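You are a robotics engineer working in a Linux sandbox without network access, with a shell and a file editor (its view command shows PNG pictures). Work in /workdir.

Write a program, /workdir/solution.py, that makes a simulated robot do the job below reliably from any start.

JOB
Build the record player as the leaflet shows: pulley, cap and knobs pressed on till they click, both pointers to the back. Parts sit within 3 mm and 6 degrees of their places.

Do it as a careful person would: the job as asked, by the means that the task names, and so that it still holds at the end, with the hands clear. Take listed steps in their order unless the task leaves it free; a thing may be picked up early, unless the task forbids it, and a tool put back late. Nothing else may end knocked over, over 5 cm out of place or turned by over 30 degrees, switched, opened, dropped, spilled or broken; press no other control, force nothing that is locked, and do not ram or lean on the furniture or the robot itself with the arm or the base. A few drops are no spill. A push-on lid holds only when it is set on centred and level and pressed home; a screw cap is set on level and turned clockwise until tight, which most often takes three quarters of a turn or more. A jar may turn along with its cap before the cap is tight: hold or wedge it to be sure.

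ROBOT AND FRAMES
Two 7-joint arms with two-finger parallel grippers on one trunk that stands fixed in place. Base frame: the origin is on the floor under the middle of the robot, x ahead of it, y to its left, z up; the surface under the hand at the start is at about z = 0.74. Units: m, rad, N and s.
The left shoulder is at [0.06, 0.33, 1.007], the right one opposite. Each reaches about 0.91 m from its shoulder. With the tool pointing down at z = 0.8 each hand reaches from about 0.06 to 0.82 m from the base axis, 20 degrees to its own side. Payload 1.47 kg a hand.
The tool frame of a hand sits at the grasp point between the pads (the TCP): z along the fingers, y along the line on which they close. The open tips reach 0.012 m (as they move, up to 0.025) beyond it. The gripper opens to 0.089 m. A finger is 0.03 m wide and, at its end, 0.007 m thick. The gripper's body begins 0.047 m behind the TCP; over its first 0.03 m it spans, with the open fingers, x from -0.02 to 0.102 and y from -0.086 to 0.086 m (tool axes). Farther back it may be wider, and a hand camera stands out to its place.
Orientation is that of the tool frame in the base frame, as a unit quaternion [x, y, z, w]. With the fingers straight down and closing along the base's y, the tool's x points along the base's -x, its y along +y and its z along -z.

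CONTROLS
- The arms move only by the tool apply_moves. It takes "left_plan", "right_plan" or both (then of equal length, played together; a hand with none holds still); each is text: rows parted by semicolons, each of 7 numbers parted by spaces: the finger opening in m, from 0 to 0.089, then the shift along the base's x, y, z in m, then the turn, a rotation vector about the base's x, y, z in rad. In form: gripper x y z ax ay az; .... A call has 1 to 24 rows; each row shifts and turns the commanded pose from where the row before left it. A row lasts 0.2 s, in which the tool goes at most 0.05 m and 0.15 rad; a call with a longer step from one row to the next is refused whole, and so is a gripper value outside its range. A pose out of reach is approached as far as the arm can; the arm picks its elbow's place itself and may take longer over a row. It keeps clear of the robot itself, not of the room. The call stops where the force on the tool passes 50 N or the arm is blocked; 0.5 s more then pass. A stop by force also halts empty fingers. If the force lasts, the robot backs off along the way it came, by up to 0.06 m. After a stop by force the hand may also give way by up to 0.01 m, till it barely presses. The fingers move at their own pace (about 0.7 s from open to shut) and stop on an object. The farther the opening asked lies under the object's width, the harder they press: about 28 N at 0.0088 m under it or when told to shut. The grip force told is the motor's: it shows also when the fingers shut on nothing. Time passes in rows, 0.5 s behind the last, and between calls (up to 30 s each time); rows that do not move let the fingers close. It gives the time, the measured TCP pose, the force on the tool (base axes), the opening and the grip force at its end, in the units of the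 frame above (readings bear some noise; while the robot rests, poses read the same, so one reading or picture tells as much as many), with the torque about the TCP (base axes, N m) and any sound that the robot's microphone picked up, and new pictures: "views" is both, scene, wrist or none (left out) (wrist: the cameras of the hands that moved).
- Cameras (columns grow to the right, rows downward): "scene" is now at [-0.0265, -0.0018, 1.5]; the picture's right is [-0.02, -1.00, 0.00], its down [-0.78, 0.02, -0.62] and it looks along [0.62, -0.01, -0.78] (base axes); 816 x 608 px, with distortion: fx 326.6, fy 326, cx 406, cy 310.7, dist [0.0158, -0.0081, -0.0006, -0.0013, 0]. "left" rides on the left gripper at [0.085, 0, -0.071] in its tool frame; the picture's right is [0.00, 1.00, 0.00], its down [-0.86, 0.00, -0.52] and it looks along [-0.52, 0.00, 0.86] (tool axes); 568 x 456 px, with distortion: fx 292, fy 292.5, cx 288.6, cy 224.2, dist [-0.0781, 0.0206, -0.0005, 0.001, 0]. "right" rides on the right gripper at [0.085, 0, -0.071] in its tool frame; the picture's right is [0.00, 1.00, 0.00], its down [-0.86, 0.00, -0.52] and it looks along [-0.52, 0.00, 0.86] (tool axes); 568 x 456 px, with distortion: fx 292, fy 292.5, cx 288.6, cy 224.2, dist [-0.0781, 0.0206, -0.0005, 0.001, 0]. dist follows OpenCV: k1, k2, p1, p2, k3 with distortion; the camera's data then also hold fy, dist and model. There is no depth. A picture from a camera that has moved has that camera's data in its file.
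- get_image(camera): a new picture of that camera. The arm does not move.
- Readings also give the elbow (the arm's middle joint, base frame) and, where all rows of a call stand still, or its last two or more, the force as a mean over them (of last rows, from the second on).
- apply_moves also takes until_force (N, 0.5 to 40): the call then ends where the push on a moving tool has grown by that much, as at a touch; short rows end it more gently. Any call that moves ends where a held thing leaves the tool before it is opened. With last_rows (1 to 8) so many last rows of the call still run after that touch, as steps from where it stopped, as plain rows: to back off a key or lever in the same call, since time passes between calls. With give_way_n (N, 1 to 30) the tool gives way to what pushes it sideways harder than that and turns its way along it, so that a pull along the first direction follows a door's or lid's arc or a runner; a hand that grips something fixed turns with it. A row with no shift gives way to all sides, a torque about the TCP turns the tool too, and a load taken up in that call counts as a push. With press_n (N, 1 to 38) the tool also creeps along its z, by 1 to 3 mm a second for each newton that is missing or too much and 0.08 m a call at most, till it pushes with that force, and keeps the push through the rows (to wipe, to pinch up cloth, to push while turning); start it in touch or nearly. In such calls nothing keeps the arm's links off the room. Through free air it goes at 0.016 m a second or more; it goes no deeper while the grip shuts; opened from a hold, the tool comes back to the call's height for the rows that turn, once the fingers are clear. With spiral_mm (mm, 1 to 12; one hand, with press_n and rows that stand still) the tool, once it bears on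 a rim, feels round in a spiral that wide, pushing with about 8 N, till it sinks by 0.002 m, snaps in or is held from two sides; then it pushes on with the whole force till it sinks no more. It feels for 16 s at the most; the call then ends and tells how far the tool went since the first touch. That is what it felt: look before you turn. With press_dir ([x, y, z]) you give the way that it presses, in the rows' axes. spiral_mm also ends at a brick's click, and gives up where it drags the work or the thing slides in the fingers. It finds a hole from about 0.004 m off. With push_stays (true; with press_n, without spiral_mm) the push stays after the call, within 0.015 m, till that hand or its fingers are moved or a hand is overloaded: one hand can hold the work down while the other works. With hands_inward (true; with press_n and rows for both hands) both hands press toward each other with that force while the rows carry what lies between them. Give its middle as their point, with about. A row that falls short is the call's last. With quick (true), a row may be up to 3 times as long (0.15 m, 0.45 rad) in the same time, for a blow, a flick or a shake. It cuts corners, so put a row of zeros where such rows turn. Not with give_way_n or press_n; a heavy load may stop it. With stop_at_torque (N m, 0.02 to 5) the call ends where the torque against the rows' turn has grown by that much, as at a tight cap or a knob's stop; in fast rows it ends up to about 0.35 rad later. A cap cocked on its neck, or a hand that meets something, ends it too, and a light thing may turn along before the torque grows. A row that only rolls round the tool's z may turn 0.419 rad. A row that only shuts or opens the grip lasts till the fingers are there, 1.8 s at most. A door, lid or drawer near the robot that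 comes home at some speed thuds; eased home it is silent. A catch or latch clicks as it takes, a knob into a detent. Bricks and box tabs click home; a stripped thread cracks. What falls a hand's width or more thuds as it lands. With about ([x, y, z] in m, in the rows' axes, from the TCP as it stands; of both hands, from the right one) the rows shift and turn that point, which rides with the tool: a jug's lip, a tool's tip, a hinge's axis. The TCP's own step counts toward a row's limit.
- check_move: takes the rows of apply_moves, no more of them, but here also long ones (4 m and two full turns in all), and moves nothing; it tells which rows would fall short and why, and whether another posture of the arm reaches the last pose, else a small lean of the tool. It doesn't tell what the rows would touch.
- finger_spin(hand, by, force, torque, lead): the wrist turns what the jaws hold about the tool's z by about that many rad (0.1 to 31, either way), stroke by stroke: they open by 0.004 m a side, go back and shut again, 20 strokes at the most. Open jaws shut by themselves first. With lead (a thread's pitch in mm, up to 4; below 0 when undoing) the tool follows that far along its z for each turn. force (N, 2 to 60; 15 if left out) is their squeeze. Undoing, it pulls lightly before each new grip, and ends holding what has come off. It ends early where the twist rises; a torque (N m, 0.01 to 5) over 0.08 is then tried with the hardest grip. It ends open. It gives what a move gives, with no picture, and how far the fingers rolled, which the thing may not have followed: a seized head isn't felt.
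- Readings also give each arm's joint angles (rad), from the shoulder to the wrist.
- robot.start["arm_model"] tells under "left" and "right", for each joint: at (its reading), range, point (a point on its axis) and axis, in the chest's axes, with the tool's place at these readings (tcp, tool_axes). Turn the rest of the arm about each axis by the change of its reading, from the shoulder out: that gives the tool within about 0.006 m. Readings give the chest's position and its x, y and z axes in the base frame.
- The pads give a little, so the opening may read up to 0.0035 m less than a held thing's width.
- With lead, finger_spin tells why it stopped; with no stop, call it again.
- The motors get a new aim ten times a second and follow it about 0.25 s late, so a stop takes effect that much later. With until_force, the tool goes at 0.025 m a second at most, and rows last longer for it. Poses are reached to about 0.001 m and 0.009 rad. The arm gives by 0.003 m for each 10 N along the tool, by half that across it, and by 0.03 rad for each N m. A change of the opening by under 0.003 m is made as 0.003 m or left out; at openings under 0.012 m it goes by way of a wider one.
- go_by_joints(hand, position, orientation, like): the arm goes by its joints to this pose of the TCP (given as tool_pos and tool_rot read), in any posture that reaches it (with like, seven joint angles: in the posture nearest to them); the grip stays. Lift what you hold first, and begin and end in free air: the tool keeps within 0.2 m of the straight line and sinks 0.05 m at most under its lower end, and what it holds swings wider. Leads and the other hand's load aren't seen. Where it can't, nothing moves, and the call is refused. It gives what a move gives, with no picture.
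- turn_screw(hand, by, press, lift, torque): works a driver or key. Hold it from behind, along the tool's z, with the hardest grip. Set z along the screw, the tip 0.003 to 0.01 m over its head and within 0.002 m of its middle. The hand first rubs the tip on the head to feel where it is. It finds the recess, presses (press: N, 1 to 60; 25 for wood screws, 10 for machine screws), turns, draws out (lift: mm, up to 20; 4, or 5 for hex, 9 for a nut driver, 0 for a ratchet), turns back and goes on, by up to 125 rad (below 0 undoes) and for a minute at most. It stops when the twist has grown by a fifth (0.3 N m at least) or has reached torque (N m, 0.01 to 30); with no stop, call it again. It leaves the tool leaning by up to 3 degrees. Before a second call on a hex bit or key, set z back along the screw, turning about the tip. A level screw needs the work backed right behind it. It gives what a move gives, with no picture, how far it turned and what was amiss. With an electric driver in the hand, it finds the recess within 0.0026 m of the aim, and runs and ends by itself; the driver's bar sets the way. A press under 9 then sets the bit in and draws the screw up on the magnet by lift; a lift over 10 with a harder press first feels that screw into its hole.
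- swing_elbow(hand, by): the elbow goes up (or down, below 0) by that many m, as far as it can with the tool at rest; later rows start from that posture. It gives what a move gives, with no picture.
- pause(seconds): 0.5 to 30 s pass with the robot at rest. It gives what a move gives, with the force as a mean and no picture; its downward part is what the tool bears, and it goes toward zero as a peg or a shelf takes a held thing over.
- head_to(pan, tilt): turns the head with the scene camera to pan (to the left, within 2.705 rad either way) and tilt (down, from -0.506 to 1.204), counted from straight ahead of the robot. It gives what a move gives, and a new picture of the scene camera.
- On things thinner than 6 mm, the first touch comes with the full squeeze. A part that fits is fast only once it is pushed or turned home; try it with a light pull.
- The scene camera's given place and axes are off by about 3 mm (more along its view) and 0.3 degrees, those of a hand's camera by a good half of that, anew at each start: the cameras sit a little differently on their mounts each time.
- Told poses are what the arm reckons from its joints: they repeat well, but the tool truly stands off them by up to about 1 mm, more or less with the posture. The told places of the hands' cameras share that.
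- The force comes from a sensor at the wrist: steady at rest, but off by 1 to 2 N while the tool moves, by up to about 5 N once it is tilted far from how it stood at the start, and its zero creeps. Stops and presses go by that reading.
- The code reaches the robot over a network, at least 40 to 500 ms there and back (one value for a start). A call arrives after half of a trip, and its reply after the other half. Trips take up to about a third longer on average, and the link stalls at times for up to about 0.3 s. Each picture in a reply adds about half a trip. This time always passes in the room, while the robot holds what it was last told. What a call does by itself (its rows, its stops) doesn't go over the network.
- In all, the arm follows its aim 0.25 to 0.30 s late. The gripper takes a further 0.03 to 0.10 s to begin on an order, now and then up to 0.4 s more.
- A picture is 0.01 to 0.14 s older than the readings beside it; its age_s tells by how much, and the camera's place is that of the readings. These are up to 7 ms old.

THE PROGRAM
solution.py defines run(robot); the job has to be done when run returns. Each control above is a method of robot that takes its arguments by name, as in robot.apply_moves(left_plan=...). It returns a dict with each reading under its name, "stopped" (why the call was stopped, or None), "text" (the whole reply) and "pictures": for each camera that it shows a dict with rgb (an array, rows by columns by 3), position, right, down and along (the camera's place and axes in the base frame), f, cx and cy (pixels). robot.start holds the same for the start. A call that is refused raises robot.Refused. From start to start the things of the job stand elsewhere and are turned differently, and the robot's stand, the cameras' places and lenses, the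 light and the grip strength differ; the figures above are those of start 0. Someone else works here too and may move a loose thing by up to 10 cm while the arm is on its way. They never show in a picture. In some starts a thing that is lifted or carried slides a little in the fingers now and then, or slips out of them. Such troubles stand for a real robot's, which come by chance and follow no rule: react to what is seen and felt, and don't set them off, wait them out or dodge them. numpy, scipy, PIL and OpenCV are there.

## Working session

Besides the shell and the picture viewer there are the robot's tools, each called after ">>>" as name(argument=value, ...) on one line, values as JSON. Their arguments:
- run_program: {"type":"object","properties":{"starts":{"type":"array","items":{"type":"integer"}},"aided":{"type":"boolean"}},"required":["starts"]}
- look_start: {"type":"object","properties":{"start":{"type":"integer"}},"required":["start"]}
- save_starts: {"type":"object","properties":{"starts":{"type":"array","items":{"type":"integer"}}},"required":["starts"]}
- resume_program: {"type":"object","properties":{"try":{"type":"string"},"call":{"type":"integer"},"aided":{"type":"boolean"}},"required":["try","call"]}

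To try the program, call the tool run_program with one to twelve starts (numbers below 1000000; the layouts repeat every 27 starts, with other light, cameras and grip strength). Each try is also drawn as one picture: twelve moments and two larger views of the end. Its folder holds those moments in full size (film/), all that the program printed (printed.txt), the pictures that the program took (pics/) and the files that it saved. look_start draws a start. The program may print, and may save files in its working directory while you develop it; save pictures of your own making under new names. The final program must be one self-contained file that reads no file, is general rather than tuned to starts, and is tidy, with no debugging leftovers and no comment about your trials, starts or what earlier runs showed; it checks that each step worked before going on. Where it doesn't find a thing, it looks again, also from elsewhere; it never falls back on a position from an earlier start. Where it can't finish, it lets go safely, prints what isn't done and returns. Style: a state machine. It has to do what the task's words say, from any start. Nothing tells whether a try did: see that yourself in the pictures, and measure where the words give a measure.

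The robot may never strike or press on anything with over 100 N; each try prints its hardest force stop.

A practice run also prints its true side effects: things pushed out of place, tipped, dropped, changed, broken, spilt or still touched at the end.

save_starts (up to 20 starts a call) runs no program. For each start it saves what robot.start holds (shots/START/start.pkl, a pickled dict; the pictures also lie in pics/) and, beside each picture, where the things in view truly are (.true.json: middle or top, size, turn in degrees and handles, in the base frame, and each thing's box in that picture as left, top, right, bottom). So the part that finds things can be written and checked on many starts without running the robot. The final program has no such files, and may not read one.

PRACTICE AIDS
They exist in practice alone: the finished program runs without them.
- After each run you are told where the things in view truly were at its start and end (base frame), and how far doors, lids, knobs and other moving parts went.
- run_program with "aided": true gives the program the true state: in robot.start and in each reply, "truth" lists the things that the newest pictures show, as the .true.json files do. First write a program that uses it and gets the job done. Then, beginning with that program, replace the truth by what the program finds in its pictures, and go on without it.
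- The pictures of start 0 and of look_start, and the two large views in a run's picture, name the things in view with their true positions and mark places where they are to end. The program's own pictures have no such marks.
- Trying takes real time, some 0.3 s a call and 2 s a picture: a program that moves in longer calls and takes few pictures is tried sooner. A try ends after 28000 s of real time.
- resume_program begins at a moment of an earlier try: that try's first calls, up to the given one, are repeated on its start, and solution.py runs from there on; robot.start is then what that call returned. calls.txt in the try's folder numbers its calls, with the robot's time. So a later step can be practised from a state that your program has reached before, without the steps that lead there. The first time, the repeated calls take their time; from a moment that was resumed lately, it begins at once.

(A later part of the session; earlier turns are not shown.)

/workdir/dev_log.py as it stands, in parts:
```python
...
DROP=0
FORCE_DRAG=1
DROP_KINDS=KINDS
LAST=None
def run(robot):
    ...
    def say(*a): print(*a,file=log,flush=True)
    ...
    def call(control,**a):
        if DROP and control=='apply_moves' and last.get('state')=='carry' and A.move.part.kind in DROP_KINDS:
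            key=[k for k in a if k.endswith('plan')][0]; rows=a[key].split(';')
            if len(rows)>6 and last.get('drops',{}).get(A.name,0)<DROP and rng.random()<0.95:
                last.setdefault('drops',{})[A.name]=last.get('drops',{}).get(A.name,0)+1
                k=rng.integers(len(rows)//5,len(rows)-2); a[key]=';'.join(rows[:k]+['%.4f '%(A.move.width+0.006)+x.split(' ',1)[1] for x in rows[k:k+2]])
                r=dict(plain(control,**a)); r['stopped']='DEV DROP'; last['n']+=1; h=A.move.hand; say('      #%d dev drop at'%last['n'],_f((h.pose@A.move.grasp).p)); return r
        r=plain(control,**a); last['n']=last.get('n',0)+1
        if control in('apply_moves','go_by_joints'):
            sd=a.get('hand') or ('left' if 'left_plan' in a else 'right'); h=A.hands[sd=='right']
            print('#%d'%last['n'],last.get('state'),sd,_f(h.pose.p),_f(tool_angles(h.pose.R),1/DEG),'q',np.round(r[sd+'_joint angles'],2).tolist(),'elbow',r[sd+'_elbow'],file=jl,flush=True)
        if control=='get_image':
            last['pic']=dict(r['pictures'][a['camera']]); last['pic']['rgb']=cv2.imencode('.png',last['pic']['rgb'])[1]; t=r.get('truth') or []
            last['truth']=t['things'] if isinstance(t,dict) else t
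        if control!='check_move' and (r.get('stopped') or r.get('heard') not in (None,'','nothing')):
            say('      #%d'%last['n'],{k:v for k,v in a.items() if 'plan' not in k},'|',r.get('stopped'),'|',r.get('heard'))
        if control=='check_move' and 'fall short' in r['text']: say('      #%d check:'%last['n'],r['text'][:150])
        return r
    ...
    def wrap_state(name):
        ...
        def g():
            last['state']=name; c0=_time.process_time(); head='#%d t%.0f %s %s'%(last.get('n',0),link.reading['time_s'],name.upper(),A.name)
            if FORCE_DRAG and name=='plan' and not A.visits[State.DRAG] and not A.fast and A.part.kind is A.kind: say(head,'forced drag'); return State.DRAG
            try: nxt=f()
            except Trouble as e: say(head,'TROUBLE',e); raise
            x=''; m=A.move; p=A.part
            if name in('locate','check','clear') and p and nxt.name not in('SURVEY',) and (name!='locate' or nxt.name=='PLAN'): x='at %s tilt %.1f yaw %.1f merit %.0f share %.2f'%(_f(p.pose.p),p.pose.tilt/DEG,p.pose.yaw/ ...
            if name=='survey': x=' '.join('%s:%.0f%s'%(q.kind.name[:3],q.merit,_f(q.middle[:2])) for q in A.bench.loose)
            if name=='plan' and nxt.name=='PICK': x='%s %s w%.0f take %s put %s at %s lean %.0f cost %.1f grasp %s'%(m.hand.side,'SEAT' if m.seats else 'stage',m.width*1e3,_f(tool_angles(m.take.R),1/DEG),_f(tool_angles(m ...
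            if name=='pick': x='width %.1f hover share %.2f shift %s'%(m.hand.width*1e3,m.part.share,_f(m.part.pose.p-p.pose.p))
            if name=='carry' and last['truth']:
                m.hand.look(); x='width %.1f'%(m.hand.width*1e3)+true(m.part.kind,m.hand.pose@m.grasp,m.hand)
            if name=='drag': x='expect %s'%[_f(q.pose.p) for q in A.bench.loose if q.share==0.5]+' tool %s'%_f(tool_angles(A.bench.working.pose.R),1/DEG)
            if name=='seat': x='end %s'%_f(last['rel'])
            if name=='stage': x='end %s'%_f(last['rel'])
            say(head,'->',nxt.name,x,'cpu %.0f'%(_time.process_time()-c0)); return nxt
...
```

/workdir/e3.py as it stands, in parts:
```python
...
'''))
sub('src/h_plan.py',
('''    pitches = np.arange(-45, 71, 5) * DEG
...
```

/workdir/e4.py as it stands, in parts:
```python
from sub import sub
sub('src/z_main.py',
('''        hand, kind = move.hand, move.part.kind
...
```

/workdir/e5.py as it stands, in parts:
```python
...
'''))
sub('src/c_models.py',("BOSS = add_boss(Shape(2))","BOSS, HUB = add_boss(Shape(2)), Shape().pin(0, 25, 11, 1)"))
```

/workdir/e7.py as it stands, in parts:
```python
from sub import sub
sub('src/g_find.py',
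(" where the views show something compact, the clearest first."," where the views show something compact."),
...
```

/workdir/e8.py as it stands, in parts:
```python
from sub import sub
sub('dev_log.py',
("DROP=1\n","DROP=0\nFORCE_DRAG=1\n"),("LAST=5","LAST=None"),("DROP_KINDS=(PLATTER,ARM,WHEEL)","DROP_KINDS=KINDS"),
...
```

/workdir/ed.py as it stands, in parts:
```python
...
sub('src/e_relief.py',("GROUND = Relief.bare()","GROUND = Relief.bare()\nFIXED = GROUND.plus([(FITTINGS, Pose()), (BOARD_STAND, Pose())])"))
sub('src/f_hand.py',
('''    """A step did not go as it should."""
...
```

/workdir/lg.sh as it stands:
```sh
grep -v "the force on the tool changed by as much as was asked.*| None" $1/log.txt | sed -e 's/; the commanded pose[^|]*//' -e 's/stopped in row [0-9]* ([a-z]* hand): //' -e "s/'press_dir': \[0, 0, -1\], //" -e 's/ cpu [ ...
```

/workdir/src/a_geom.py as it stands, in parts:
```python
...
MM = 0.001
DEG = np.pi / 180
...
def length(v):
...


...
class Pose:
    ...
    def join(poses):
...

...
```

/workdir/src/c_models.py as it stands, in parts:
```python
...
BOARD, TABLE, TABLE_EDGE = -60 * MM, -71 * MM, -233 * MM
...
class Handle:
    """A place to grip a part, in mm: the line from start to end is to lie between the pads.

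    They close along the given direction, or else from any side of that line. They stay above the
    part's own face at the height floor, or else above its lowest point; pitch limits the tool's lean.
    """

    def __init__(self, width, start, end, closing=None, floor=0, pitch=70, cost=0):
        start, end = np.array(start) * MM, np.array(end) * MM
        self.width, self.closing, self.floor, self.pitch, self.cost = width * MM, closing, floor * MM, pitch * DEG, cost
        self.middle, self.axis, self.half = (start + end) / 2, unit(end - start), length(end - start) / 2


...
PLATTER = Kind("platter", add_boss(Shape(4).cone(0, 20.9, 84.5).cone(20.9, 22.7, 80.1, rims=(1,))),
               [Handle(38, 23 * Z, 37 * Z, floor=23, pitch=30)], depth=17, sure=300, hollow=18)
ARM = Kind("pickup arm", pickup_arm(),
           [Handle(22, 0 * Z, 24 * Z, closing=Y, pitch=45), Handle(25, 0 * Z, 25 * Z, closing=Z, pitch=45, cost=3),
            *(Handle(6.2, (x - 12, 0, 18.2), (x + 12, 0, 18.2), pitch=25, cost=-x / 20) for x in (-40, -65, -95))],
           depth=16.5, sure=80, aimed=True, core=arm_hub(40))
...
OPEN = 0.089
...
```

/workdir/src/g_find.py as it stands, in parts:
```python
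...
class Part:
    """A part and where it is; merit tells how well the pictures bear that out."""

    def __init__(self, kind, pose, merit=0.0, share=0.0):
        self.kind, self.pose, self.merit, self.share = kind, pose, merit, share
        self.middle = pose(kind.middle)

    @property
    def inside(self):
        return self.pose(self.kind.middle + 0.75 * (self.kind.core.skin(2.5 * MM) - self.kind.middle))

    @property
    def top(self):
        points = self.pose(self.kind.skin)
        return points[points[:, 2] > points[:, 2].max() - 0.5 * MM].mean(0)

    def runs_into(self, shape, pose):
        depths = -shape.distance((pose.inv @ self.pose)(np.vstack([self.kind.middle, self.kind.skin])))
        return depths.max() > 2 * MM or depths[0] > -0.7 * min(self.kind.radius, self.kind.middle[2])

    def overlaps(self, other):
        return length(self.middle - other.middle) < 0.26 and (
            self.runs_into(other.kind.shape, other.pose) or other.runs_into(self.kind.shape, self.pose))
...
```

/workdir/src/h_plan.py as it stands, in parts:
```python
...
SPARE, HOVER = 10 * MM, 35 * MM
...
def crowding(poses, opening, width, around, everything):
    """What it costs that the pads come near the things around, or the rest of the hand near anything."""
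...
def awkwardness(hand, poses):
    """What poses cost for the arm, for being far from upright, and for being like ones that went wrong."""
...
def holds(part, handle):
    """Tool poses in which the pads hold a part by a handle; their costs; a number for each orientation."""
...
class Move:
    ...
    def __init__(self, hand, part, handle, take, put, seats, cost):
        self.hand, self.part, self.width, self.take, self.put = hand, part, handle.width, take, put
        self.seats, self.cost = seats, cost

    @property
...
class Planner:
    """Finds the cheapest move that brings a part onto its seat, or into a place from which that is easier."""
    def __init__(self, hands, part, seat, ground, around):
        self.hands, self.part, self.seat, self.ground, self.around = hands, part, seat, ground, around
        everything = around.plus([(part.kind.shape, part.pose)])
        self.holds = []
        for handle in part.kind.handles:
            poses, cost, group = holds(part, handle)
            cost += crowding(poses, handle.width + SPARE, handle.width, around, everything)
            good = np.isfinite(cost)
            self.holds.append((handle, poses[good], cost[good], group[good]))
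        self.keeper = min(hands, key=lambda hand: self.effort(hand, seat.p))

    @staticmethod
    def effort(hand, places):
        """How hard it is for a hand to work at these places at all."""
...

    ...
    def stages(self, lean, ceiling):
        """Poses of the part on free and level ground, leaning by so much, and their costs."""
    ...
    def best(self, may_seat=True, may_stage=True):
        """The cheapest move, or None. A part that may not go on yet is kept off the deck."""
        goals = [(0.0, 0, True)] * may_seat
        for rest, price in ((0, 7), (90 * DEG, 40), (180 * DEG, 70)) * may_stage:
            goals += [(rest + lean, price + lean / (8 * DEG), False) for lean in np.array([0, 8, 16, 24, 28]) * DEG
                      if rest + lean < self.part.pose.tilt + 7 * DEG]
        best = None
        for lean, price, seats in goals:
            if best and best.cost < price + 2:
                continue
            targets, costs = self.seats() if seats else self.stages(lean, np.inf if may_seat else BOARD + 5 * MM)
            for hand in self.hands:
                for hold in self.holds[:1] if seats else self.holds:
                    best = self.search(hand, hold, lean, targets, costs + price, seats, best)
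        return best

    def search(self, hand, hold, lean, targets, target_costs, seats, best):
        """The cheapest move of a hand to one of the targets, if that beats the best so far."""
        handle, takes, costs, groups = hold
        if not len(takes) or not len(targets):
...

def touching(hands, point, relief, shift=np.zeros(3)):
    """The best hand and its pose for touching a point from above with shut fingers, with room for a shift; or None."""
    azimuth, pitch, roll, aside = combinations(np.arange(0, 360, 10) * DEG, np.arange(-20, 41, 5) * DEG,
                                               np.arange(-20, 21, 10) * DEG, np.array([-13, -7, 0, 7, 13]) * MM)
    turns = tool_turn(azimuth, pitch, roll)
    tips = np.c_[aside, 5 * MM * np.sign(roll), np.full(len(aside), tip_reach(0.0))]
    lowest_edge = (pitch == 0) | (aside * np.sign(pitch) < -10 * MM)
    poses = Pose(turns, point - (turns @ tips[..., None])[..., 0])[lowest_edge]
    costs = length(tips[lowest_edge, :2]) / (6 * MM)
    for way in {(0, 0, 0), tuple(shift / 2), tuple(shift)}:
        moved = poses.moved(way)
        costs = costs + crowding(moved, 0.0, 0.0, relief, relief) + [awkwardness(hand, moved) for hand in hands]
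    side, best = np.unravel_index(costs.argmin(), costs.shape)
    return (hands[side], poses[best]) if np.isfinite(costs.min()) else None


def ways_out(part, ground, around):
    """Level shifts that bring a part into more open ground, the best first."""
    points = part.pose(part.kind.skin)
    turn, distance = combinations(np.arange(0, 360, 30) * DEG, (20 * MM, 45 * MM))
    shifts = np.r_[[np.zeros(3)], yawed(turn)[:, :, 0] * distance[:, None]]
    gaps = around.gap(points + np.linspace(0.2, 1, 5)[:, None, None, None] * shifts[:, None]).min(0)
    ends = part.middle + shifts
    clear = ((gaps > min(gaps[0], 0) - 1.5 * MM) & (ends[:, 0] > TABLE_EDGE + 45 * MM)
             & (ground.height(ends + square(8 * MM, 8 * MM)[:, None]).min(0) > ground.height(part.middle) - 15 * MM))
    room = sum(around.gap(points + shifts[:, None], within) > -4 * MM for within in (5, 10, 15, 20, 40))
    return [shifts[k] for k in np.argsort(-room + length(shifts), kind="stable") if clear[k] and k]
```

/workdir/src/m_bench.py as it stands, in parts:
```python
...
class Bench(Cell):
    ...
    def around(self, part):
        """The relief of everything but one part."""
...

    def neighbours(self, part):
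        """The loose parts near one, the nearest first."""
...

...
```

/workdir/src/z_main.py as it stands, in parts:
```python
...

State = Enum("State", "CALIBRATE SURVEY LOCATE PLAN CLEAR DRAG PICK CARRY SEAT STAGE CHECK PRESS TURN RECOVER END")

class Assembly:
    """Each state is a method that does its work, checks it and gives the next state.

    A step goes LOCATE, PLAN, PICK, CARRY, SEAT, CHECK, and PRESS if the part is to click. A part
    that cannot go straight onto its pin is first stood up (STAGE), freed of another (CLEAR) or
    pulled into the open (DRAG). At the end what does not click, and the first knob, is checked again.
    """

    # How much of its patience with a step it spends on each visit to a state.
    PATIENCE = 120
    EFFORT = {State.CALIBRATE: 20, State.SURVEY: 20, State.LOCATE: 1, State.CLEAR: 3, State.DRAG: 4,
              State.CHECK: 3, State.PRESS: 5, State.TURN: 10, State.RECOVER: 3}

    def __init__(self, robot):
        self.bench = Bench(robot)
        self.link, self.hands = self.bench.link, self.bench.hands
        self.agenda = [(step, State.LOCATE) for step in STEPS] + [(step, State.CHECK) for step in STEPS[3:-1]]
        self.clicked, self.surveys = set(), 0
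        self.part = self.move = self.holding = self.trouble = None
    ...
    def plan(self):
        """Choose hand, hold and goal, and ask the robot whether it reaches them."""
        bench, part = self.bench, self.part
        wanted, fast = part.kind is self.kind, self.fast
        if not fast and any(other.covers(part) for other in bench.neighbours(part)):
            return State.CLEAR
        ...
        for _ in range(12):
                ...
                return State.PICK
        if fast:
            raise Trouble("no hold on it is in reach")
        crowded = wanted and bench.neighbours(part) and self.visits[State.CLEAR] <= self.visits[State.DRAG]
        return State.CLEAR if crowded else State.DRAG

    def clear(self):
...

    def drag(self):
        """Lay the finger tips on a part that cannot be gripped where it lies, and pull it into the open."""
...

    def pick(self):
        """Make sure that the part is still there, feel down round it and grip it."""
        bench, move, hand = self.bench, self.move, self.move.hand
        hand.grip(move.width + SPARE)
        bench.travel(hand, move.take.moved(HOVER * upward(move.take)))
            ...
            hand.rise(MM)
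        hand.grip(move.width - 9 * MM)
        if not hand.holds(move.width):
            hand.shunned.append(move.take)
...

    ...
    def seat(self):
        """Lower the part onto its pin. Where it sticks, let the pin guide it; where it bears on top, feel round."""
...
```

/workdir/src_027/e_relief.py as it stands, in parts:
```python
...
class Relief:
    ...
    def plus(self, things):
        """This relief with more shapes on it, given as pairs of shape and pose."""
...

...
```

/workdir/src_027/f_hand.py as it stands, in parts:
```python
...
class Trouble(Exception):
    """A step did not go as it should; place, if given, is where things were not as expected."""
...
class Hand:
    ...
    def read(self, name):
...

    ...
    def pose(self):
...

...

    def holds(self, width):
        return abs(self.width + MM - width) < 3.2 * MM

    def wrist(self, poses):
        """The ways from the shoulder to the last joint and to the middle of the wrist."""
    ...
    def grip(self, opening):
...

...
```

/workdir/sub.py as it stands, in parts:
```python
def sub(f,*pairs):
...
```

```bash
cd /workdir && cat > e9.py <<'EOF'
from sub import sub
sub('src/c_models.py',
('''part's own face at the height floor, or else above its lowest point; pitch limits the tool's lean.
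''','''part's own face at the height floor, or else above its lowest point; pitch limits the tool's lean.
    Where the part may turn between the pads, they may close from its width down to least.
'''),
('''    def __init__(self, width, start, end, closing=None, floor=0, pitch=70, cost=0):
        start, end = np.array(start) * MM, np.array(end) * MM
        self.width, self.closing, self.floor, self.pitch, self.cost = width * MM, closing, floor * MM, pitch * DEG, cost
''','''    def __init__(self, width, start, end, closing=None, floor=0, pitch=70, cost=0, least=None):
        start, end = np.array(start) * MM, np.array(end) * MM
        self.width, self.least = width * MM, (least or width) * MM
        self.closing, self.floor, self.pitch, self.cost = closing, floor * MM, pitch * DEG, cost
'''))
sub('src/f_hand.py',
('''    def holds(self, width):
        return abs(self.width + MM - width) < 3.2 * MM

''',''))
sub('src/g_find.py',
('''    @property
    def top(self):
        points = self.pose(self.kind.skin)
        return points[points[:, 2] > points[:, 2].max() - 0.5 * MM].mean(0)

''','''    @property
    def pinch(self):
        """A handle for taking a small part whichever way round it lies."""
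        points, middle = (self.pose(self.kind.skin) - self.middle) / MM, self.kind.middle / MM
        down = self.pose.R[2] * points[:, 2].min()
        return Handle(2 * length(points[:, :2]).max(), middle + down, middle - down, pitch=30, least=7)

'''))
s=open('src/h_plan.py').read()
s=s[:s.index('\n\ndef ways_out')]
open('src/h_plan.py','w').write(s)
sub('src/h_plan.py',
('''        self.hand, self.part, self.width, self.take, self.put = hand, part, handle.width, take, put
        self.seats, self.cost = seats, cost
''','''        self.hand, self.part, self.handle, self.take, self.put = hand, part, handle, take, put
        self.seats, self.cost = seats, cost

    @property
    def held(self):
        """Whether the fingers stand as they should with the part between them."""
        return self.handle.least - 4.2 * MM < self.hand.width < self.handle.width + 2.2 * MM
'''),
('''        everything = around.plus([(part.kind.shape, part.pose)])
        self.holds = []
        for handle in part.kind.handles:
            poses, cost, group = holds(part, handle)
            cost += crowding(poses, handle.width + SPARE, handle.width, around, everything)
            good = np.isfinite(cost)
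            self.holds.append((handle, poses[good], cost[good], group[good]))
        self.keeper = min(hands, key=lambda hand: self.effort(hand, seat.p))
''','''        self.everything = around.plus([(part.kind.shape, part.pose)])
        self.holds = [self.free_holds(handle) for handle in part.kind.handles]
        self.keeper = min(hands, key=lambda hand: self.effort(hand, seat.p))

    def free_holds(self, handle):
        """A handle with those of its holds for which there is room where the part lies."""
        poses, cost, group = holds(self.part, handle)
        cost += crowding(poses, handle.width + SPARE, handle.width, self.around, self.everything)
        good = np.isfinite(cost)
        return handle, poses[good], cost[good], group[good]
'''),
('''        """The cheapest move, or None. A part that may not go on yet is kept off the deck."""
        goals =''','''        """The cheapest move, or None. A part that may not go on yet is kept off the deck.

        One that offers no proper hold is pinched and set down in the open, as it lies.
        """
        ceiling, tilt = np.inf if may_seat else BOARD + 5 * MM, self.part.pose.tilt
        goals ='''),
("if rest + lean < self.part.pose.tilt + 7 * DEG]","if rest + lean < tilt + 7 * DEG]"),
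("self.stages(lean, np.inf if may_seat else BOARD + 5 * MM)","self.stages(lean, ceiling)"),
('''                    best = self.search(hand, hold, lean, targets, costs + price, seats, best)
''','''                    best = self.search(hand, hold, lean, targets, costs + price, seats, best)
        if may_stage and not best and self.part.pinch.width < OPEN - SPARE:
            hold, (targets, costs) = self.free_holds(self.part.pinch), self.stages(tilt, ceiling)
            for hand in self.hands:
                best = self.search(hand, hold, tilt, targets, costs, False, best)
'''),
('''def touching(hands, point, relief, shift=np.zeros(3)):
    """The best hand and its pose for touching a point from above with shut fingers, with room for a shift; or None."""''',
'''def touching(hands, point, relief):
    """The best hand and its pose for touching a point from above with shut fingers, or None."""'''),
('''    costs = length(tips[lowest_edge, :2]) / (6 * MM)
    for way in {(0, 0, 0), tuple(shift / 2), tuple(shift)}:
        moved = poses.moved(way)
        costs = costs + crowding(moved, 0.0, 0.0, relief, relief) + [awkwardness(hand, moved) for hand in hands]
''','''    costs = length(tips[lowest_edge, :2]) / (6 * MM) + crowding(poses, 0.0, 0.0, relief, relief)
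    costs = costs + [awkwardness(hand, poses) for hand in hands]
'''))
s=open('src/z_main.py').read()
s=s[:s.index('    def drag(self)')]+s[s.index('    def pick(self)'):]
s=s.replace('hand.holds(move.width)','move.held').replace('hand.grip(move.width + SPARE)','hand.grip(move.handle.width + SPARE)').replace('hand.grip(move.width - 9 * MM)','hand.grip(move.handle.least - 9 * MM)')
open('src/z_main.py','w').write(s)
sub('src/z_main.py',
("CLEAR DRAG PICK","CLEAR PICK"),
('''that cannot go straight onto its pin is first stood up (STAGE), freed of another (CLEAR) or
    pulled into the open (DRAG). At the end what does not click, and the first knob, is checked again.''',
'''that cannot go straight onto its pin is first stood up or put into the open (STAGE), or freed of
    another (CLEAR). At the end what does not click, and the first knob, is checked again.'''),
("State.CLEAR: 3, State.DRAG: 4,","State.CLEAR: 3,"),
('''        if fast:
            raise Trouble("no hold on it is in reach")
        crowded = wanted and bench.neighbours(part) and self.visits[State.CLEAR] <= self.visits[State.DRAG]
        return State.CLEAR if crowded else State.DRAG
''','''        if wanted and not fast and bench.neighbours(part):
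            return State.CLEAR
        self.misses.append(part.middle)
        raise Trouble(f"no hold on the {part.kind.name} is in reach")
'''))
s=open('dev_log.py').read()
s=s.replace("A.move.width","A.move.handle.width").replace("m.width","m.handle.width")
s=s.replace("""            if FORCE_DRAG and name=='plan' and not A.visits[State.DRAG] and not A.fast and A.part.kind is A.kind: say(head,'forced drag'); return State.DRAG
""","""            if FORCE_PINCH and name=='plan': Planner.nohold=A.visits[State.PLAN]==1 and A.part.kind not in (ARM,PLATTER) and not A.fast
""").replace("FORCE_DRAG=1\n","""FORCE_PINCH=1
_best=Planner.best; Planner.nohold=False
def _b(s,**k):
    if Planner.nohold: s.holds=[]
    return _best(s,**k)
Planner.best=_b
""")
s='\n'.join(l for l in s.split('\n') if "name=='drag'" not in l)
open('dev_log.py','w').write(s)
EOF
python3 e9.py; grep -n "move.width\|\.holds(" src/*.py; (OMP_NUM_THREADS=1 python3 t26.py 1 300 > mc1.txt 2>&1 &) ; OMP_NUM_THREADS=1 python3 t26.py 2 300 > mc2.txt 2>&1; sleep 15; cat mc1.txt mc2.txt | wc -l; cat mc1.txt mc2.txt | grep -c NONE; cat mc1.txt mc2.txt | grep NONE | sort | cut -c1-100; tail -3 mc1.txt
```

```text
568
9
cou 90 deck [0.677 0.075] lv 0 at [96, -80] axis -3 gap 2 NONE
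pic 0 deck [ 0.477 -0.025] lv -60 at [24, 155] axis -89 gap 2 NONE
pic 0 deck [ 0.577 -0.025] lv -60 at [-136, 16] axis -1 gap 15 NONE
pic 0 deck [ 0.577 -0.025] lv -60 at [83, 161] axis -89 gap 10 NONE
pic 0 deck [0.627 0.075] lv -60 at [-125, -101] axis -2 gap 1 NONE
pic 0 deck [0.627 0.075] lv -60 at [-73, 160] axis -91 gap 7 NONE
pic 0 deck [0.627 0.175] lv -60 at [0, 154] axis 94 gap 1 NONE
pic 0 deck [0.677 0.175] lv -60 at [-124, 116] axis 0 gap 3 NONE
pul 90 deck [0.677 0.075] lv -60 at [100, 152] axis 24 gap 2 NONE
idl 0 deck [0.627 0.175] lv -60 at [-149, -50] axis 0 gap 17 cost 4
vol 90 deck [ 0.627 -0.025] lv 0 at [-87, -72] axis 60 gap 6 cost 15
pic 0 deck [0.577 0.075] lv -60 at [-133, 105] axis 163 gap 8 cost 24
```

```bash
cd /workdir && cat src/*.py dev_log.py > solution.py && python3 -c "import solution" && grep -n "^DROP\|^FORCE\|^LAST" dev_log.py
```

```text
6:DROP=0
7:FORCE_PINCH=1
13:DROP_KINDS=KINDS
14:LAST=None
```

>>> run_program(starts=[177,178,179], aided=true)

```text
start 177: the program ran to its end; ended at 825 s after 561 calls; force stops 0; side effects: none; picture: runs/030_start177/film.png
truly, at the start (base frame, m): idler wheel middle [0.499, -0.355, 0.744], turned 150.0 degrees; platter middle [0.629, 0.448, 0.77], turned -78.0 degrees; pickup arm middle [0.628, -0.332, 0.757], turned 36.0 degrees; counterweight middle [0.382, -0.072, 0.758], turned 74.0 degrees; motor pulley middle [0.428, -0.216, 0.757], turned 149.0 degrees; idler cap middle [0.614, -0.214, 0.756], turned 110.0 degrees; pointer knob middle [0.394, 0.114, 0.76], turned 179.0 degrees; pointer knob middle [0.403, 0.373, 0.76], turned 19.0 degrees; record player plinth middle [0.577, 0.075, 0.804], turned -90.0 degrees; grey job board middle [0.547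, 0.075, 0.759], turned -90.0 degrees
truly, at the end (base frame, m): platter middle [0.582, 0.11, 0.838], turned -121.0 degrees; pickup arm middle [0.583, -0.03, 0.847], turned -90.0 degrees; counterweight middle [0.671, -0.024, 0.852], turned 149.0 degrees; pointer knob middle [0.491, 0.023, 0.823], turned -93.0 degrees; pointer knob middle [0.491, 0.191, 0.823], turned -92.0 degrees; valve carton middle [0.612, -0.858, 0.752], turned -10.0 degrees
The record player is built.

start 178: the program ran to its end; ended at 763 s after 526 calls; force stops 0; side effects: none; picture: runs/030_start178/film.png
truly, at the start (base frame, m): idler wheel middle [0.723, -0.367, 0.744], turned -40.0 degrees; platter middle [0.612, 0.35, 0.77], turned -90.0 degrees; pickup arm middle [0.447, -0.257, 0.761], turned -126.0 degrees; counterweight middle [0.556, -0.145, 0.758], turned -35.0 degrees; motor pulley middle [0.402, 0.006, 0.757], turned -62.0 degrees; idler cap middle [0.428, -0.061, 0.756], turned -100.0 degrees; pointer knob middle [0.393, 0.302, 0.76], turned -116.0 degrees; pointer knob middle [0.457, 0.463, 0.76], turned -168.0 degrees; record player plinth middle [0.577, 0.075, 0.804], turned -90.0 degrees; grey job board middle [0.547, 0.075, 0.759], turned -90.0 degrees
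truly, at the end (base frame, m): platter middle [0.582, 0.11, 0.838], turned -110.0 degrees; pickup arm middle [0.583, -0.03, 0.847], turned -89.0 degrees; counterweight middle [0.672, -0.024, 0.852], turned -115.0 degrees; pointer knob middle [0.491, 0.191, 0.823], turned -90.0 degrees; pointer knob middle [0.491, 0.023, 0.823], turned -92.0 degrees; valve carton middle [0.612, -0.858, 0.752], turned -10.0 degrees
idler wheel: the idler wheel is no longer where it was
The record player is built.

start 179: the program ran to its end; ended at 1033 s after 651 calls; force stops 0; side effects: none; picture: runs/030_start179/film.png
truly, at the start (base frame, m): idler wheel middle [0.385, 0.078, 0.755], turned 70.0 degrees; platter middle [0.67, 0.493, 0.77], turned 177.0 degrees; pickup arm middle [0.605, -0.212, 0.754], turned 134.0 degrees; counterweight middle [0.403, -0.068, 0.758], turned -171.0 degrees; motor pulley middle [0.383, 0.182, 0.757], turned 118.0 degrees; idler cap middle [0.423, 0.184, 0.756], turned 129.0 degrees; pointer knob middle [0.435, 0.537, 0.76], turned -144.0 degrees; pointer knob middle [0.383, 0.388, 0.76], turned 110.0 degrees; record player plinth middle [0.577, 0.175, 0.804], turned -90.0 degrees; grey job board middle [0.547, 0.175, 0.759], turned -90.0 degrees
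truly, at the end (base frame, m): platter middle [0.582, 0.21, 0.838], turned 146.0 degrees; pickup arm middle [0.583, 0.07, 0.847], turned -90.0 degrees; counterweight middle [0.673, 0.076, 0.852], turned -132.0 degrees; pointer knob middle [0.491, 0.123, 0.823], turned -91.0 degrees; pointer knob middle [0.491, 0.291, 0.823], turned -91.0 degrees; valve carton middle [0.612, -0.758, 0.752], turned -10.0 degrees; brown mailer left inner wall middle [0.497, -0.857, 0.741], turned to -0.0 degrees (shut 90.0, open 0.0); brown mailer left wall top middle [0.497, -0.888, 0.741], turned to -0.0 degrees (shut 90.0, open 0.0); brown mailer left front ear middle [0.418, -0.931, 0.741], turned to -0.0 degrees (shut 90.0, open 0.0)
truly, parts that move: brown mailer left inner wall turns from 90 (shut) to 0 (open) degrees: -0 at the start, -0 to -0 on the way, -0 at the end; brown mailer left wall top turns from 90 (shut) to 0 (open) degrees: -0 at the start, -0 to -0 on the way, -0 at the end; brown mailer left front ear turns from 90 (shut) to 0 (open) degrees: -0 at the start, -0 to -0 on the way, -0 at the end; brown mailer left outer wall turns from 90 (shut) to 0 (open) degrees: -0 at the start, -0 to -0 on the way, -0 at the end
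The record player is built.
```

```bash
cd /workdir && for s in 177 178 179; do echo "== $s"; bash lg.sh runs/030_start$s 190 | grep -v "check:" | grep -A4 "PLAN \(pulley\|cap\|counter\|speed\|vol\).*stage" | grep -v "^--\|CARRY .* STAGE" | sed 's/^#[0-9]* t[0-9]* //; s/cpu.*//; s/hover share.*//; s/merit.*true-off/off/' | cut -c1-130 | head -14; done; for s in 177 178; do bash lg.sh runs/030_start$s 190 | grep "CHECK.*knob"; done
```

```text
== 177
PLAN pulley -> PICK left stage w22 take (-120.0,-0.0,-0.0) put (80.0,0.0,-0.0) at (-96.9,61.4,6.4) lean 90 cost 3.7 grasp (0.0,-0.
PICK pulley -> CARRY width 18.4 
STAGE pulley -> LOCATE end (0.2,-0.9,0.1)
LOCATE pulley -> PLAN at (-96.3,60.8,6.5) tilt 90.0 yaw 169.2 off (-0.5,-0.2,-1.2) tilt 90 yaw 1.0
PLAN cap -> PICK right stage w14 take (10.0,-0.0,-0.0) put (50.0,0.0,-0.0) at (-88.0,0.0,-0.2) lean 0 cost 3.7 grasp (0.0,-0.0,-1.
PICK cap -> CARRY width 13.6 
STAGE cap -> LOCATE end (-0.1,0.3,-0.6)
LOCATE cap -> PLAN at (-88.3,0.2,-0.0) tilt 0.0 yaw 85.8 off (0.5,0.6,0.4) tilt 0 yaw 150.0
PLAN counterweight -> PICK left stage w21 take (-60.0,0.0,-0.0) put (-60.0,0.0,-0.0) at (-88.0,-200.0,-60.5) lean 0 cost 2.7 grasp
PICK counterweight -> CARRY width 21.6 
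STAGE counterweight -> LOCATE end (0.4,-0.2,1.4)
LOCATE counterweight -> PLAN at (-87.5,-200.8,-60.0) tilt 0.0 yaw -172.3 off (0.4,-0.3,-1.2) tilt 0 yaw 74.0
PLAN speed knob -> PICK left stage w22 take (10.0,-0.0,-0.0) put (-90.0,0.0,-0.0) at (-155.0,-200.0,-60.0) lean 0 cost 3.4 grasp (
PICK speed knob -> CARRY width 21.6 
== 178
PLAN pulley -> PICK right stage w22 take (20.0,0.0,-0.0) put (80.0,0.0,-0.0) at (-97.0,60.5,6.4) lean 90 cost 2.6 grasp (0.0,-0.0,
PICK pulley -> CARRY width 18.7 
STAGE pulley -> LOCATE end (0.6,0.2,-0.6)
LOCATE pulley -> PLAN at (-96.6,62.1,6.5) tilt 90.0 yaw -12.2 off (1.6,-0.4,-0.4) tilt 90 yaw -2.0
PLAN pulley -> PICK left stage w13 take (-11.1,-0.0,-0.0) put (28.9,82.0,-0.0) at (-89.1,59.4,0.9) lean 8 cost 16.9 grasp (-9.0,0.
PICK pulley -> CARRY width 12.9 
STAGE pulley -> LOCATE end (0.6,-0.1,-0.3)
LOCATE pulley -> PLAN at (-88.1,59.7,0.0) tilt 0.0 yaw 142.2 off (-0.0,0.6,0.2) tilt 0 yaw -151.0
PLAN cap -> PICK left stage w14 take (-10.0,0.0,-0.0) put (-30.0,-0.0,-0.0) at (-88.0,0.0,-0.2) lean 0 cost 3.9 grasp (-0.0,-0.0,-
PICK cap -> CARRY width 13.9 
STAGE cap -> LOCATE end (-0.2,0.2,-0.2)
LOCATE cap -> PLAN at (-88.7,0.4,0.0) tilt 0.0 yaw -89.2 off (-0.1,0.9,0.4) tilt 0 yaw -120.0
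PLAN counterweight -> PICK right stage w21 take (20.0,0.0,-0.0) put (20.0,0.0,-0.0) at (-40.0,-260.0,-60.5) lean 0 cost 2.4 grasp 
PICK counterweight -> CARRY width 22.1 
== 179
PLAN pulley -> PICK right stage w22 take (60.0,-0.0,-0.0) put (-60.0,-0.0,-0.0) at (-97.0,-199.9,-53.6) lean 90 cost 3.1 grasp (0.
PICK pulley -> CARRY width 21.1 
STAGE pulley -> LOCATE end (0.3,0.5,0.3)
LOCATE pulley -> PLAN at (-96.0,-200.6,-53.5) tilt 90.0 yaw -180.0 off (-0.7,0.7,0.2) tilt 90 yaw 1.0 
PLAN pulley -> PICK left stage w18 take (-89.5,-0.0,-0.0) put (-89.5,0.0,0.0) at (-97.0,59.9,6.4) lean 90 cost 46.1 grasp (-0.0,0.
PICK pulley -> CARRY width 18.2 
STAGE pulley -> LOCATE end (0.4,0.1,-0.7)
LOCATE pulley -> PLAN at (-96.4,60.3,6.5) tilt 90.0 yaw -178.5 off (0.3,0.6,-0.7) tilt 90 yaw 5.0
PLAN cap -> PICK left stage w14 take (-10.0,0.0,-0.0) put (-10.0,-0.0,-0.0) at (-88.0,0.0,-0.2) lean 0 cost 4.2 grasp (-0.0,-0.0,-
PICK cap -> CARRY width 13.9 
STAGE cap -> LOCATE end (0.3,-0.3,0.3)
LOCATE cap -> PLAN at (-87.9,-0.3,0.0) tilt 0.0 yaw 27.7 off (-0.3,0.5,0.1) tilt 0 yaw 129.0
PLAN counterweight -> PICK left stage w21 take (-50.0,-0.0,-0.0) put (10.0,-0.0,-0.0) at (10.0,260.0,-60.5) lean 0 cost 2.4 grasp 
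PICK counterweight -> CARRY width 22.1 
#432 t650 CHECK speed knob -> PRESS at (-86.1,115.7,4.9) tilt 0.2 yaw -1.7 merit 87 share 0.68 true-off (0.2,0.2,-1.6) tilt 0 yaw -92.0
#444 t666 CHECK speed knob -> LOCATE at (-85.7,115.6,3.7) tilt 0.4 yaw -2.1 merit 87 share 0.69 true-off (-0.2,0.2,-1.3) tilt 0 yaw -92.0
#494 t733 CHECK volume knob -> PRESS at (-86.0,-52.6,4.8) tilt 0.7 yaw -9.9 merit 79 share 0.65 true-off (0.0,0.4,-1.5) tilt 0 yaw -100.0
#508 t758 CHECK volume knob -> PLAN at (-85.8,-52.2,2.9) tilt 0.4 yaw -9.4 merit 73 share 0.62 true-off (0.1,0.1,0.3) tilt 0 yaw -100.0
#529 t789 CHECK volume knob -> CHECK at (-86.1,-52.2,3.3) tilt 0.7 yaw -3.1 merit 79 share 0.65 true-off (0.1,-0.0,-1.0) tilt 0 yaw -93.0
#553 t814 CHECK speed knob -> END at (-85.8,116.0,3.5) tilt 0.5 yaw -1.4 merit 76 share 0.64 true-off (-0.0,-0.1,-1.1) tilt 0 yaw -92.0
#417 t610 CHECK speed knob -> PRESS at (-86.3,115.6,5.0) tilt 0.3 yaw -0.2 merit 87 share 0.69 true-off (-0.1,0.7,-0.8) tilt 0 yaw -90.0
#429 t626 CHECK speed knob -> LOCATE at (-86.3,115.7,3.3) tilt 0.2 yaw 0.3 merit 86 share 0.68 true-off (-0.1,0.5,-0.1) tilt 0 yaw -90.0
#479 t697 CHECK volume knob -> PRESS at (-85.7,-52.4,4.5) tilt 0.7 yaw -1.2 merit 80 share 0.66 true-off (0.3,0.6,-0.3) tilt 0 yaw -91.0
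#493 t722 CHECK volume knob -> CHECK at (-85.7,-52.0,3.5) tilt 0.5 yaw -0.9 merit 71 share 0.62 true-off (0.3,-1.0,-0.4) tilt 0 yaw -92.0
#517 t749 CHECK speed knob -> END at (-86.0,116.2,3.3) tilt 0.5 yaw -0.7 merit 66 share 0.59 true-off (0.9,-1.2,-0.1) tilt 0 yaw -90.0
```

```bash
cd /workdir && sed -i 's/^DROP=0/DROP=1/; s/^FORCE_PINCH=1/FORCE_PINCH=0/' dev_log.py && cat src/*.py dev_log.py > solution.py && python3 -c "import solution"; df -h /workdir | tail -1
```

```text
/dev/vda        252G  7.0G   75G   9% /
```

>>> run_program(starts=[180,181,182,183,184,185,186,187], aided=true)

```text
start 180: the program ran to its end; ended at 1141 s after 663 calls; force stops 0; side effects: none; picture: runs/031_start180/film.png
truly, at the start (base frame, m): idler wheel middle [0.539, -0.152, 0.755], turned 5.0 degrees; platter middle [0.571, 0.398, 0.77], turned -158.0 degrees; pickup arm middle [0.453, -0.234, 0.761], turned 174.0 degrees; counterweight middle [0.559, -0.268, 0.758], turned 165.0 degrees; motor pulley middle [0.397, -0.227, 0.757], turned 165.0 degrees; idler cap middle [0.354, 0.125, 0.756], turned -9.0 degrees; pointer knob middle [0.449, 0.211, 0.76], turned -176.0 degrees; pointer knob middle [0.333, 0.085, 0.76], turned -80.0 degrees; record player plinth middle [0.527, 0.025, 0.804], turned -90.0 degrees; grey job board middle [0.497, 0.025, 0.759], turned -90.0 degrees
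truly, at the end (base frame, m): platter middle [0.532, 0.06, 0.838], turned 65.0 degrees; pickup arm middle [0.533, -0.079, 0.847], turned -90.0 degrees; counterweight middle [0.622, -0.075, 0.852], turned 157.0 degrees; pointer knob middle [0.441, -0.027, 0.823], turned -92.0 degrees; pointer knob middle [0.441, 0.141, 0.823], turned -90.0 degrees
pulley: carrying failed: DEV DROP
idler wheel: carrying failed: DEV DROP
cap: carrying failed: DEV DROP
platter: carrying failed: DEV DROP
pickup arm: carrying failed: DEV DROP
counterweight: carrying failed: DEV DROP
speed knob: carrying failed: DEV DROP
The record player is built.

start 181: the program ran to its end; ended at 1061 s after 576 calls; force stops 0; side effects: none; picture: runs/031_start181/film.png
truly, at the start (base frame, m): idler wheel middle [0.657, -0.128, 0.755], turned -58.0 degrees; platter middle [0.693, 0.371, 0.77], turned 6.0 degrees; pickup arm middle [0.507, -0.17, 0.761], turned 8.0 degrees; counterweight middle [0.461, 0.024, 0.747], turned -149.0 degrees; motor pulley middle [0.771, -0.345, 0.746], turned -24.0 degrees; idler cap middle [0.734, -0.137, 0.756], turned 80.0 degrees; pointer knob middle [0.502, 0.128, 0.76], turned -138.0 degrees; pointer knob middle [0.462, 0.409, 0.749], turned -128.0 degrees; record player plinth middle [0.677, 0.125, 0.804], turned -90.0 degrees
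truly, at the end (base frame, m): idler wheel middle [0.655, 0.21, 0.834], turned 55.0 degrees; platter middle [0.693, 0.371, 0.77], turned 6.0 degrees; pickup arm middle [0.507, -0.17, 0.761], turned 8.0 degrees; counterweight middle [0.461, 0.024, 0.747], turned -149.0 degrees; idler cap middle [0.734, -0.137, 0.756], turned 80.0 degrees; pointer knob middle [0.502, 0.128, 0.76], turned -138.0 degrees; pointer knob middle [0.462, 0.409, 0.749], turned -128.0 degrees
pulley: carrying failed: DEV DROP
idler wheel: carrying failed: DEV DROP
idler wheel: it does not sit as it should
Not done: idler wheel, cap, platter, pickup arm, counterweight, speed knob, volume knob

start 182: the program ran to its end; ended at 1153 s after 758 calls; force stops 0; side effects: none; picture: runs/031_start182/film.png
truly, at the start (base frame, m): idler wheel middle [0.372, -0.249, 0.753], turned -90.0 degrees; platter middle [0.62, 0.346, 0.77], turned 104.0 degrees; pickup arm middle [0.627, -0.427, 0.754], turned -116.0 degrees; counterweight middle [0.674, -0.222, 0.758], turned 81.0 degrees; motor pulley middle [0.428, -0.285, 0.757], turned -71.0 degrees; idler cap middle [0.42, 0.056, 0.756], turned 10.0 degrees; pointer knob middle [0.527, 0.215, 0.76], turned -149.0 degrees; pointer knob middle [0.575, 0.205, 0.76], turned 57.0 degrees; record player plinth middle [0.577, -0.025, 0.804], turned -90.0 degrees; grey job board middle [0.547, -0.025, 0.759], turned -90.0 degrees
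truly, at the end (base frame, m): platter middle [0.582, 0.01, 0.838], turned 153.0 degrees; pickup arm middle [0.583, -0.129, 0.847], turned -91.0 degrees; counterweight middle [0.672, -0.125, 0.852], turned -149.0 degrees; pointer knob middle [0.491, -0.077, 0.823], turned -91.0 degrees; pointer knob middle [0.491, 0.091, 0.823], turned -89.0 degrees
pulley: carrying failed: DEV DROP
idler wheel: carrying failed: DEV DROP
cap: carrying failed: DEV DROP
platter: carrying failed: DEV DROP
pickup arm: carrying failed: DEV DROP
counterweight: carrying failed: DEV DROP
speed knob: carrying failed: DEV DROP
volume knob: carrying failed: DEV DROP
The record player is built.

start 183: the program ran to its end; ended at 1862 s after 1147 calls; force stops 0; side effects: none; picture: runs/031_start183/film.png
truly, at the start (base frame, m): idler wheel middle [0.475, -0.036, 0.755], turned -23.0 degrees; platter middle [0.716, 0.363, 0.77], turned 26.0 degrees; pickup arm middle [0.747, -0.337, 0.76], turned 173.0 degrees; counterweight middle [0.617, -0.145, 0.758], turned -31.0 degrees; motor pulley middle [0.461, 0.058, 0.746], turned 11.0 degrees; idler cap middle [0.502, -0.265, 0.756], turned 176.0 degrees; pointer knob middle [0.458, 0.253, 0.749], turned 165.0 degrees; pointer knob middle [0.603, 0.201, 0.76], turned -13.0 degrees; record player plinth middle [0.677, 0.025, 0.804], turned -90.0 degrees; grey job board middle [0.647, 0.025, 0.759], turned -90.0 degrees
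truly, at the end (base frame, m): platter middle [0.682, 0.06, 0.838], turned 4.0 degrees; pickup arm middle [0.683, -0.08, 0.847], turned -90.0 degrees; counterweight middle [0.772, -0.075, 0.852], turned 126.0 degrees; pointer knob middle [0.591, 0.141, 0.823], turned -89.0 degrees; pointer knob middle [0.598, 0.113, 0.82], turned -50.0 degrees
pulley: carrying failed: DEV DROP
idler wheel: carrying failed: DEV DROP
cap: carrying failed: DEV DROP
platter: carrying failed: DEV DROP
pickup arm: carrying failed: DEV DROP
counterweight: carrying failed: DEV DROP
speed knob: carrying failed: DEV DROP
volume knob: carrying failed: DEV DROP
volume knob: no hold on the knob is in reach
volume knob: no hold on the knob is in reach
volume knob: no hold on the knob is in reach
volume knob: no hold on the knob is in reach
volume knob: no hold on the knob is in reach
volume knob: no hold on the knob is in reach
volume knob: no hold on the knob is in reach
volume knob: no hold on the knob is in reach
volume knob: no hold on the knob is in reach
volume knob: no hold on the knob is in reach
volume knob: no hold on the knob is in reach
volume knob: no hold on the knob is in reach
Not done: volume knob

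start 184: the program ran to its end; ended at 1189 s after 794 calls; force stops 0; side effects: none; picture: runs/031_start184/film.png
truly, at the start (base frame, m): idler wheel middle [0.486, -0.035, 0.755], turned 135.0 degrees; platter middle [0.765, 0.399, 0.77], turned 139.0 degrees; pickup arm middle [0.581, -0.269, 0.754], turned -107.0 degrees; counterweight middle [0.72, -0.286, 0.75], turned -175.0 degrees; motor pulley middle [0.726, -0.051, 0.757], turned -72.0 degrees; idler cap middle [0.5, -0.108, 0.756], turned -16.0 degrees; pointer knob middle [0.503, 0.493, 0.76], turned -14.0 degrees; pointer knob middle [0.462, 0.445, 0.749], turned 48.0 degrees; record player plinth middle [0.677, 0.125, 0.804], turned -90.0 degrees; grey job board middle [0.647, 0.125, 0.759], turned -90.0 degrees
truly, at the end (base frame, m): platter middle [0.683, 0.16, 0.838], turned 113.0 degrees; pickup arm middle [0.683, 0.02, 0.847], turned -89.0 degrees; counterweight middle [0.772, 0.025, 0.852], turned 163.0 degrees; pointer knob middle [0.591, 0.241, 0.823], turned -90.0 degrees; pointer knob middle [0.591, 0.073, 0.823], turned -91.0 degrees
pulley: carrying failed: DEV DROP
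idler wheel: carrying failed: DEV DROP
cap: carrying failed: DEV DROP
platter: carrying failed: DEV DROP
pickup arm: carrying failed: DEV DROP
pickup arm: carrying failed: stopped in row 3 (left hand): the held thing left the tool; the commanded pose is now the measured one
counterweight: carrying failed: DEV DROP
speed knob: carrying failed: DEV DROP
volume knob: carrying failed: DEV DROP
The record player is built.

start 185: the program ran to its end; ended at 930 s after 679 calls; force stops 0; side effects: none; picture: runs/031_start185/film.png
truly, at the start (base frame, m): idler wheel middle [0.601, -0.227, 0.755], turned -16.0 degrees; platter middle [0.491, 0.308, 0.77], turned -77.0 degrees; pickup arm middle [0.347, -0.377, 0.761], turned 66.0 degrees; counterweight middle [0.547, -0.429, 0.75], turned 3.0 degrees; motor pulley middle [0.552, -0.273, 0.757], turned 152.0 degrees; idler cap middle [0.308, 0.045, 0.756], turned -6.0 degrees; pointer knob middle [0.309, 0.28, 0.76], turned -19.0 degrees; pointer knob middle [0.263, 0.129, 0.751], turned 91.0 degrees; record player plinth middle [0.477, -0.025, 0.804], turned -90.0 degrees; grey job board middle [0.447, -0.025, 0.759], turned -90.0 degrees; record player leaflet middle [0.807, -0.039, 0.873], turned -96.0 degrees
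truly, at the end (base frame, m): platter middle [0.482, 0.01, 0.838], turned -113.0 degrees; pickup arm middle [0.483, -0.129, 0.847], turned -90.0 degrees; counterweight middle [0.572, -0.125, 0.852], turned 41.0 degrees; pointer knob middle [0.391, 0.091, 0.823], turned -90.0 degrees; pointer knob middle [0.391, -0.077, 0.823], turned -89.0 degrees
pulley: carrying failed: DEV DROP
pulley: carrying failed: stopped in row 1 (left hand): the held thing left the tool; the commanded pose is now the measured one
idler wheel: carrying failed: DEV DROP
cap: carrying failed: DEV DROP
platter: carrying failed: DEV DROP
pickup arm: carrying failed: DEV DROP
counterweight: carrying failed: DEV DROP
counterweight: carrying failed: stopped in row 3 (right hand): the held thing left the tool; the commanded pose is now the measured one
speed knob: carrying failed: DEV DROP
volume knob: carrying failed: DEV DROP
The record player is built.

start 186: the program ran to its end; ended at 1643 s after 1004 calls; force stops 0; side effects: player weight on the floor; picture: runs/031_start186/film.png
truly, at the start (base frame, m): idler wheel middle [0.374, -0.022, 0.754], turned -109.0 degrees; platter middle [0.63, 0.476, 0.77], turned -56.0 degrees; pickup arm middle [0.465, -0.271, 0.754], turned -113.0 degrees; counterweight middle [0.357, 0.12, 0.75], turned -94.0 degrees; motor pulley middle [0.622, -0.253, 0.757], turned -22.0 degrees; idler cap middle [0.617, -0.178, 0.756], turned 10.0 degrees; pointer knob middle [0.422, 0.126, 0.76], turned 177.0 degrees; pointer knob middle [0.388, 0.458, 0.76], turned 153.0 degrees; record player plinth middle [0.577, 0.125, 0.804], turned -90.0 degrees; grey job board middle [0.547, 0.125, 0.759], turned -90.0 degrees
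truly, at the end (base frame, m): platter middle [0.582, 0.16, 0.838], turned -92.0 degrees; pickup arm middle [0.583, 0.021, 0.847], turned -90.0 degrees; pointer knob middle [0.422, 0.126, 0.76], turned 177.0 degrees; pointer knob middle [0.388, 0.458, 0.76], turned 153.0 degrees; valve carton middle [0.612, -0.808, 0.752], turned -10.0 degrees; brown mailer left inner wall middle [0.497, -0.906, 0.741], turned to -0.0 degrees (shut 90.0, open 0.0)
truly, parts that move: brown mailer left inner wall turns from 90 (shut) to 0 (open) degrees: -0 at the start, -0 to -0 on the way, -0 at the end
pulley: carrying failed: DEV DROP
idler wheel: carrying failed: DEV DROP
cap: carrying failed: DEV DROP
platter: carrying failed: DEV DROP
counterweight: carrying failed: DEV DROP
Not done: counterweight, speed knob, volume knob

start 187: the program ran to its end; ended at 1415 s after 911 calls; force stops 0; side effects: none; picture: runs/031_start187/film.png
truly, at the start (base frame, m): idler wheel middle [0.737, -0.14, 0.755], turned -49.0 degrees; platter middle [0.636, 0.457, 0.77], turned -4.0 degrees; pickup arm middle [0.657, -0.108, 0.761], turned 95.0 degrees; counterweight middle [0.437, -0.204, 0.758], turned 168.0 degrees; motor pulley middle [0.77, -0.345, 0.746], turned 158.0 degrees; idler cap middle [0.526, -0.102, 0.756], turned -19.0 degrees; pointer knob middle [0.462, 0.307, 0.76], turned 28.0 degrees; pointer knob middle [0.432, 0.071, 0.76], turned 108.0 degrees; record player plinth middle [0.627, 0.075, 0.804], turned -90.0 degrees; grey job board middle [0.597, 0.075, 0.759], turned -90.0 degrees
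truly, at the end (base frame, m): platter middle [0.632, 0.11, 0.838], turned -129.0 degrees; pickup arm middle [0.633, -0.029, 0.847], turned -90.0 degrees; counterweight middle [0.722, -0.024, 0.852], turned 128.0 degrees; pointer knob middle [0.541, 0.191, 0.823], turned -90.0 degrees; pointer knob middle [0.541, 0.023, 0.823], turned -92.0 degrees
pulley: the pulley is no longer where it was
pulley: carrying failed: DEV DROP
idler wheel: carrying failed: DEV DROP
cap: carrying failed: stopped in row 3 (left hand): the held thing left the tool; the commanded pose is now the measured one
cap: carrying failed: DEV DROP
platter: carrying failed: DEV DROP
pickup arm: carrying failed: DEV DROP
counterweight: carrying failed: DEV DROP
speed knob: carrying failed: DEV DROP
volume knob: carrying failed: DEV DROP
The record player is built.
```

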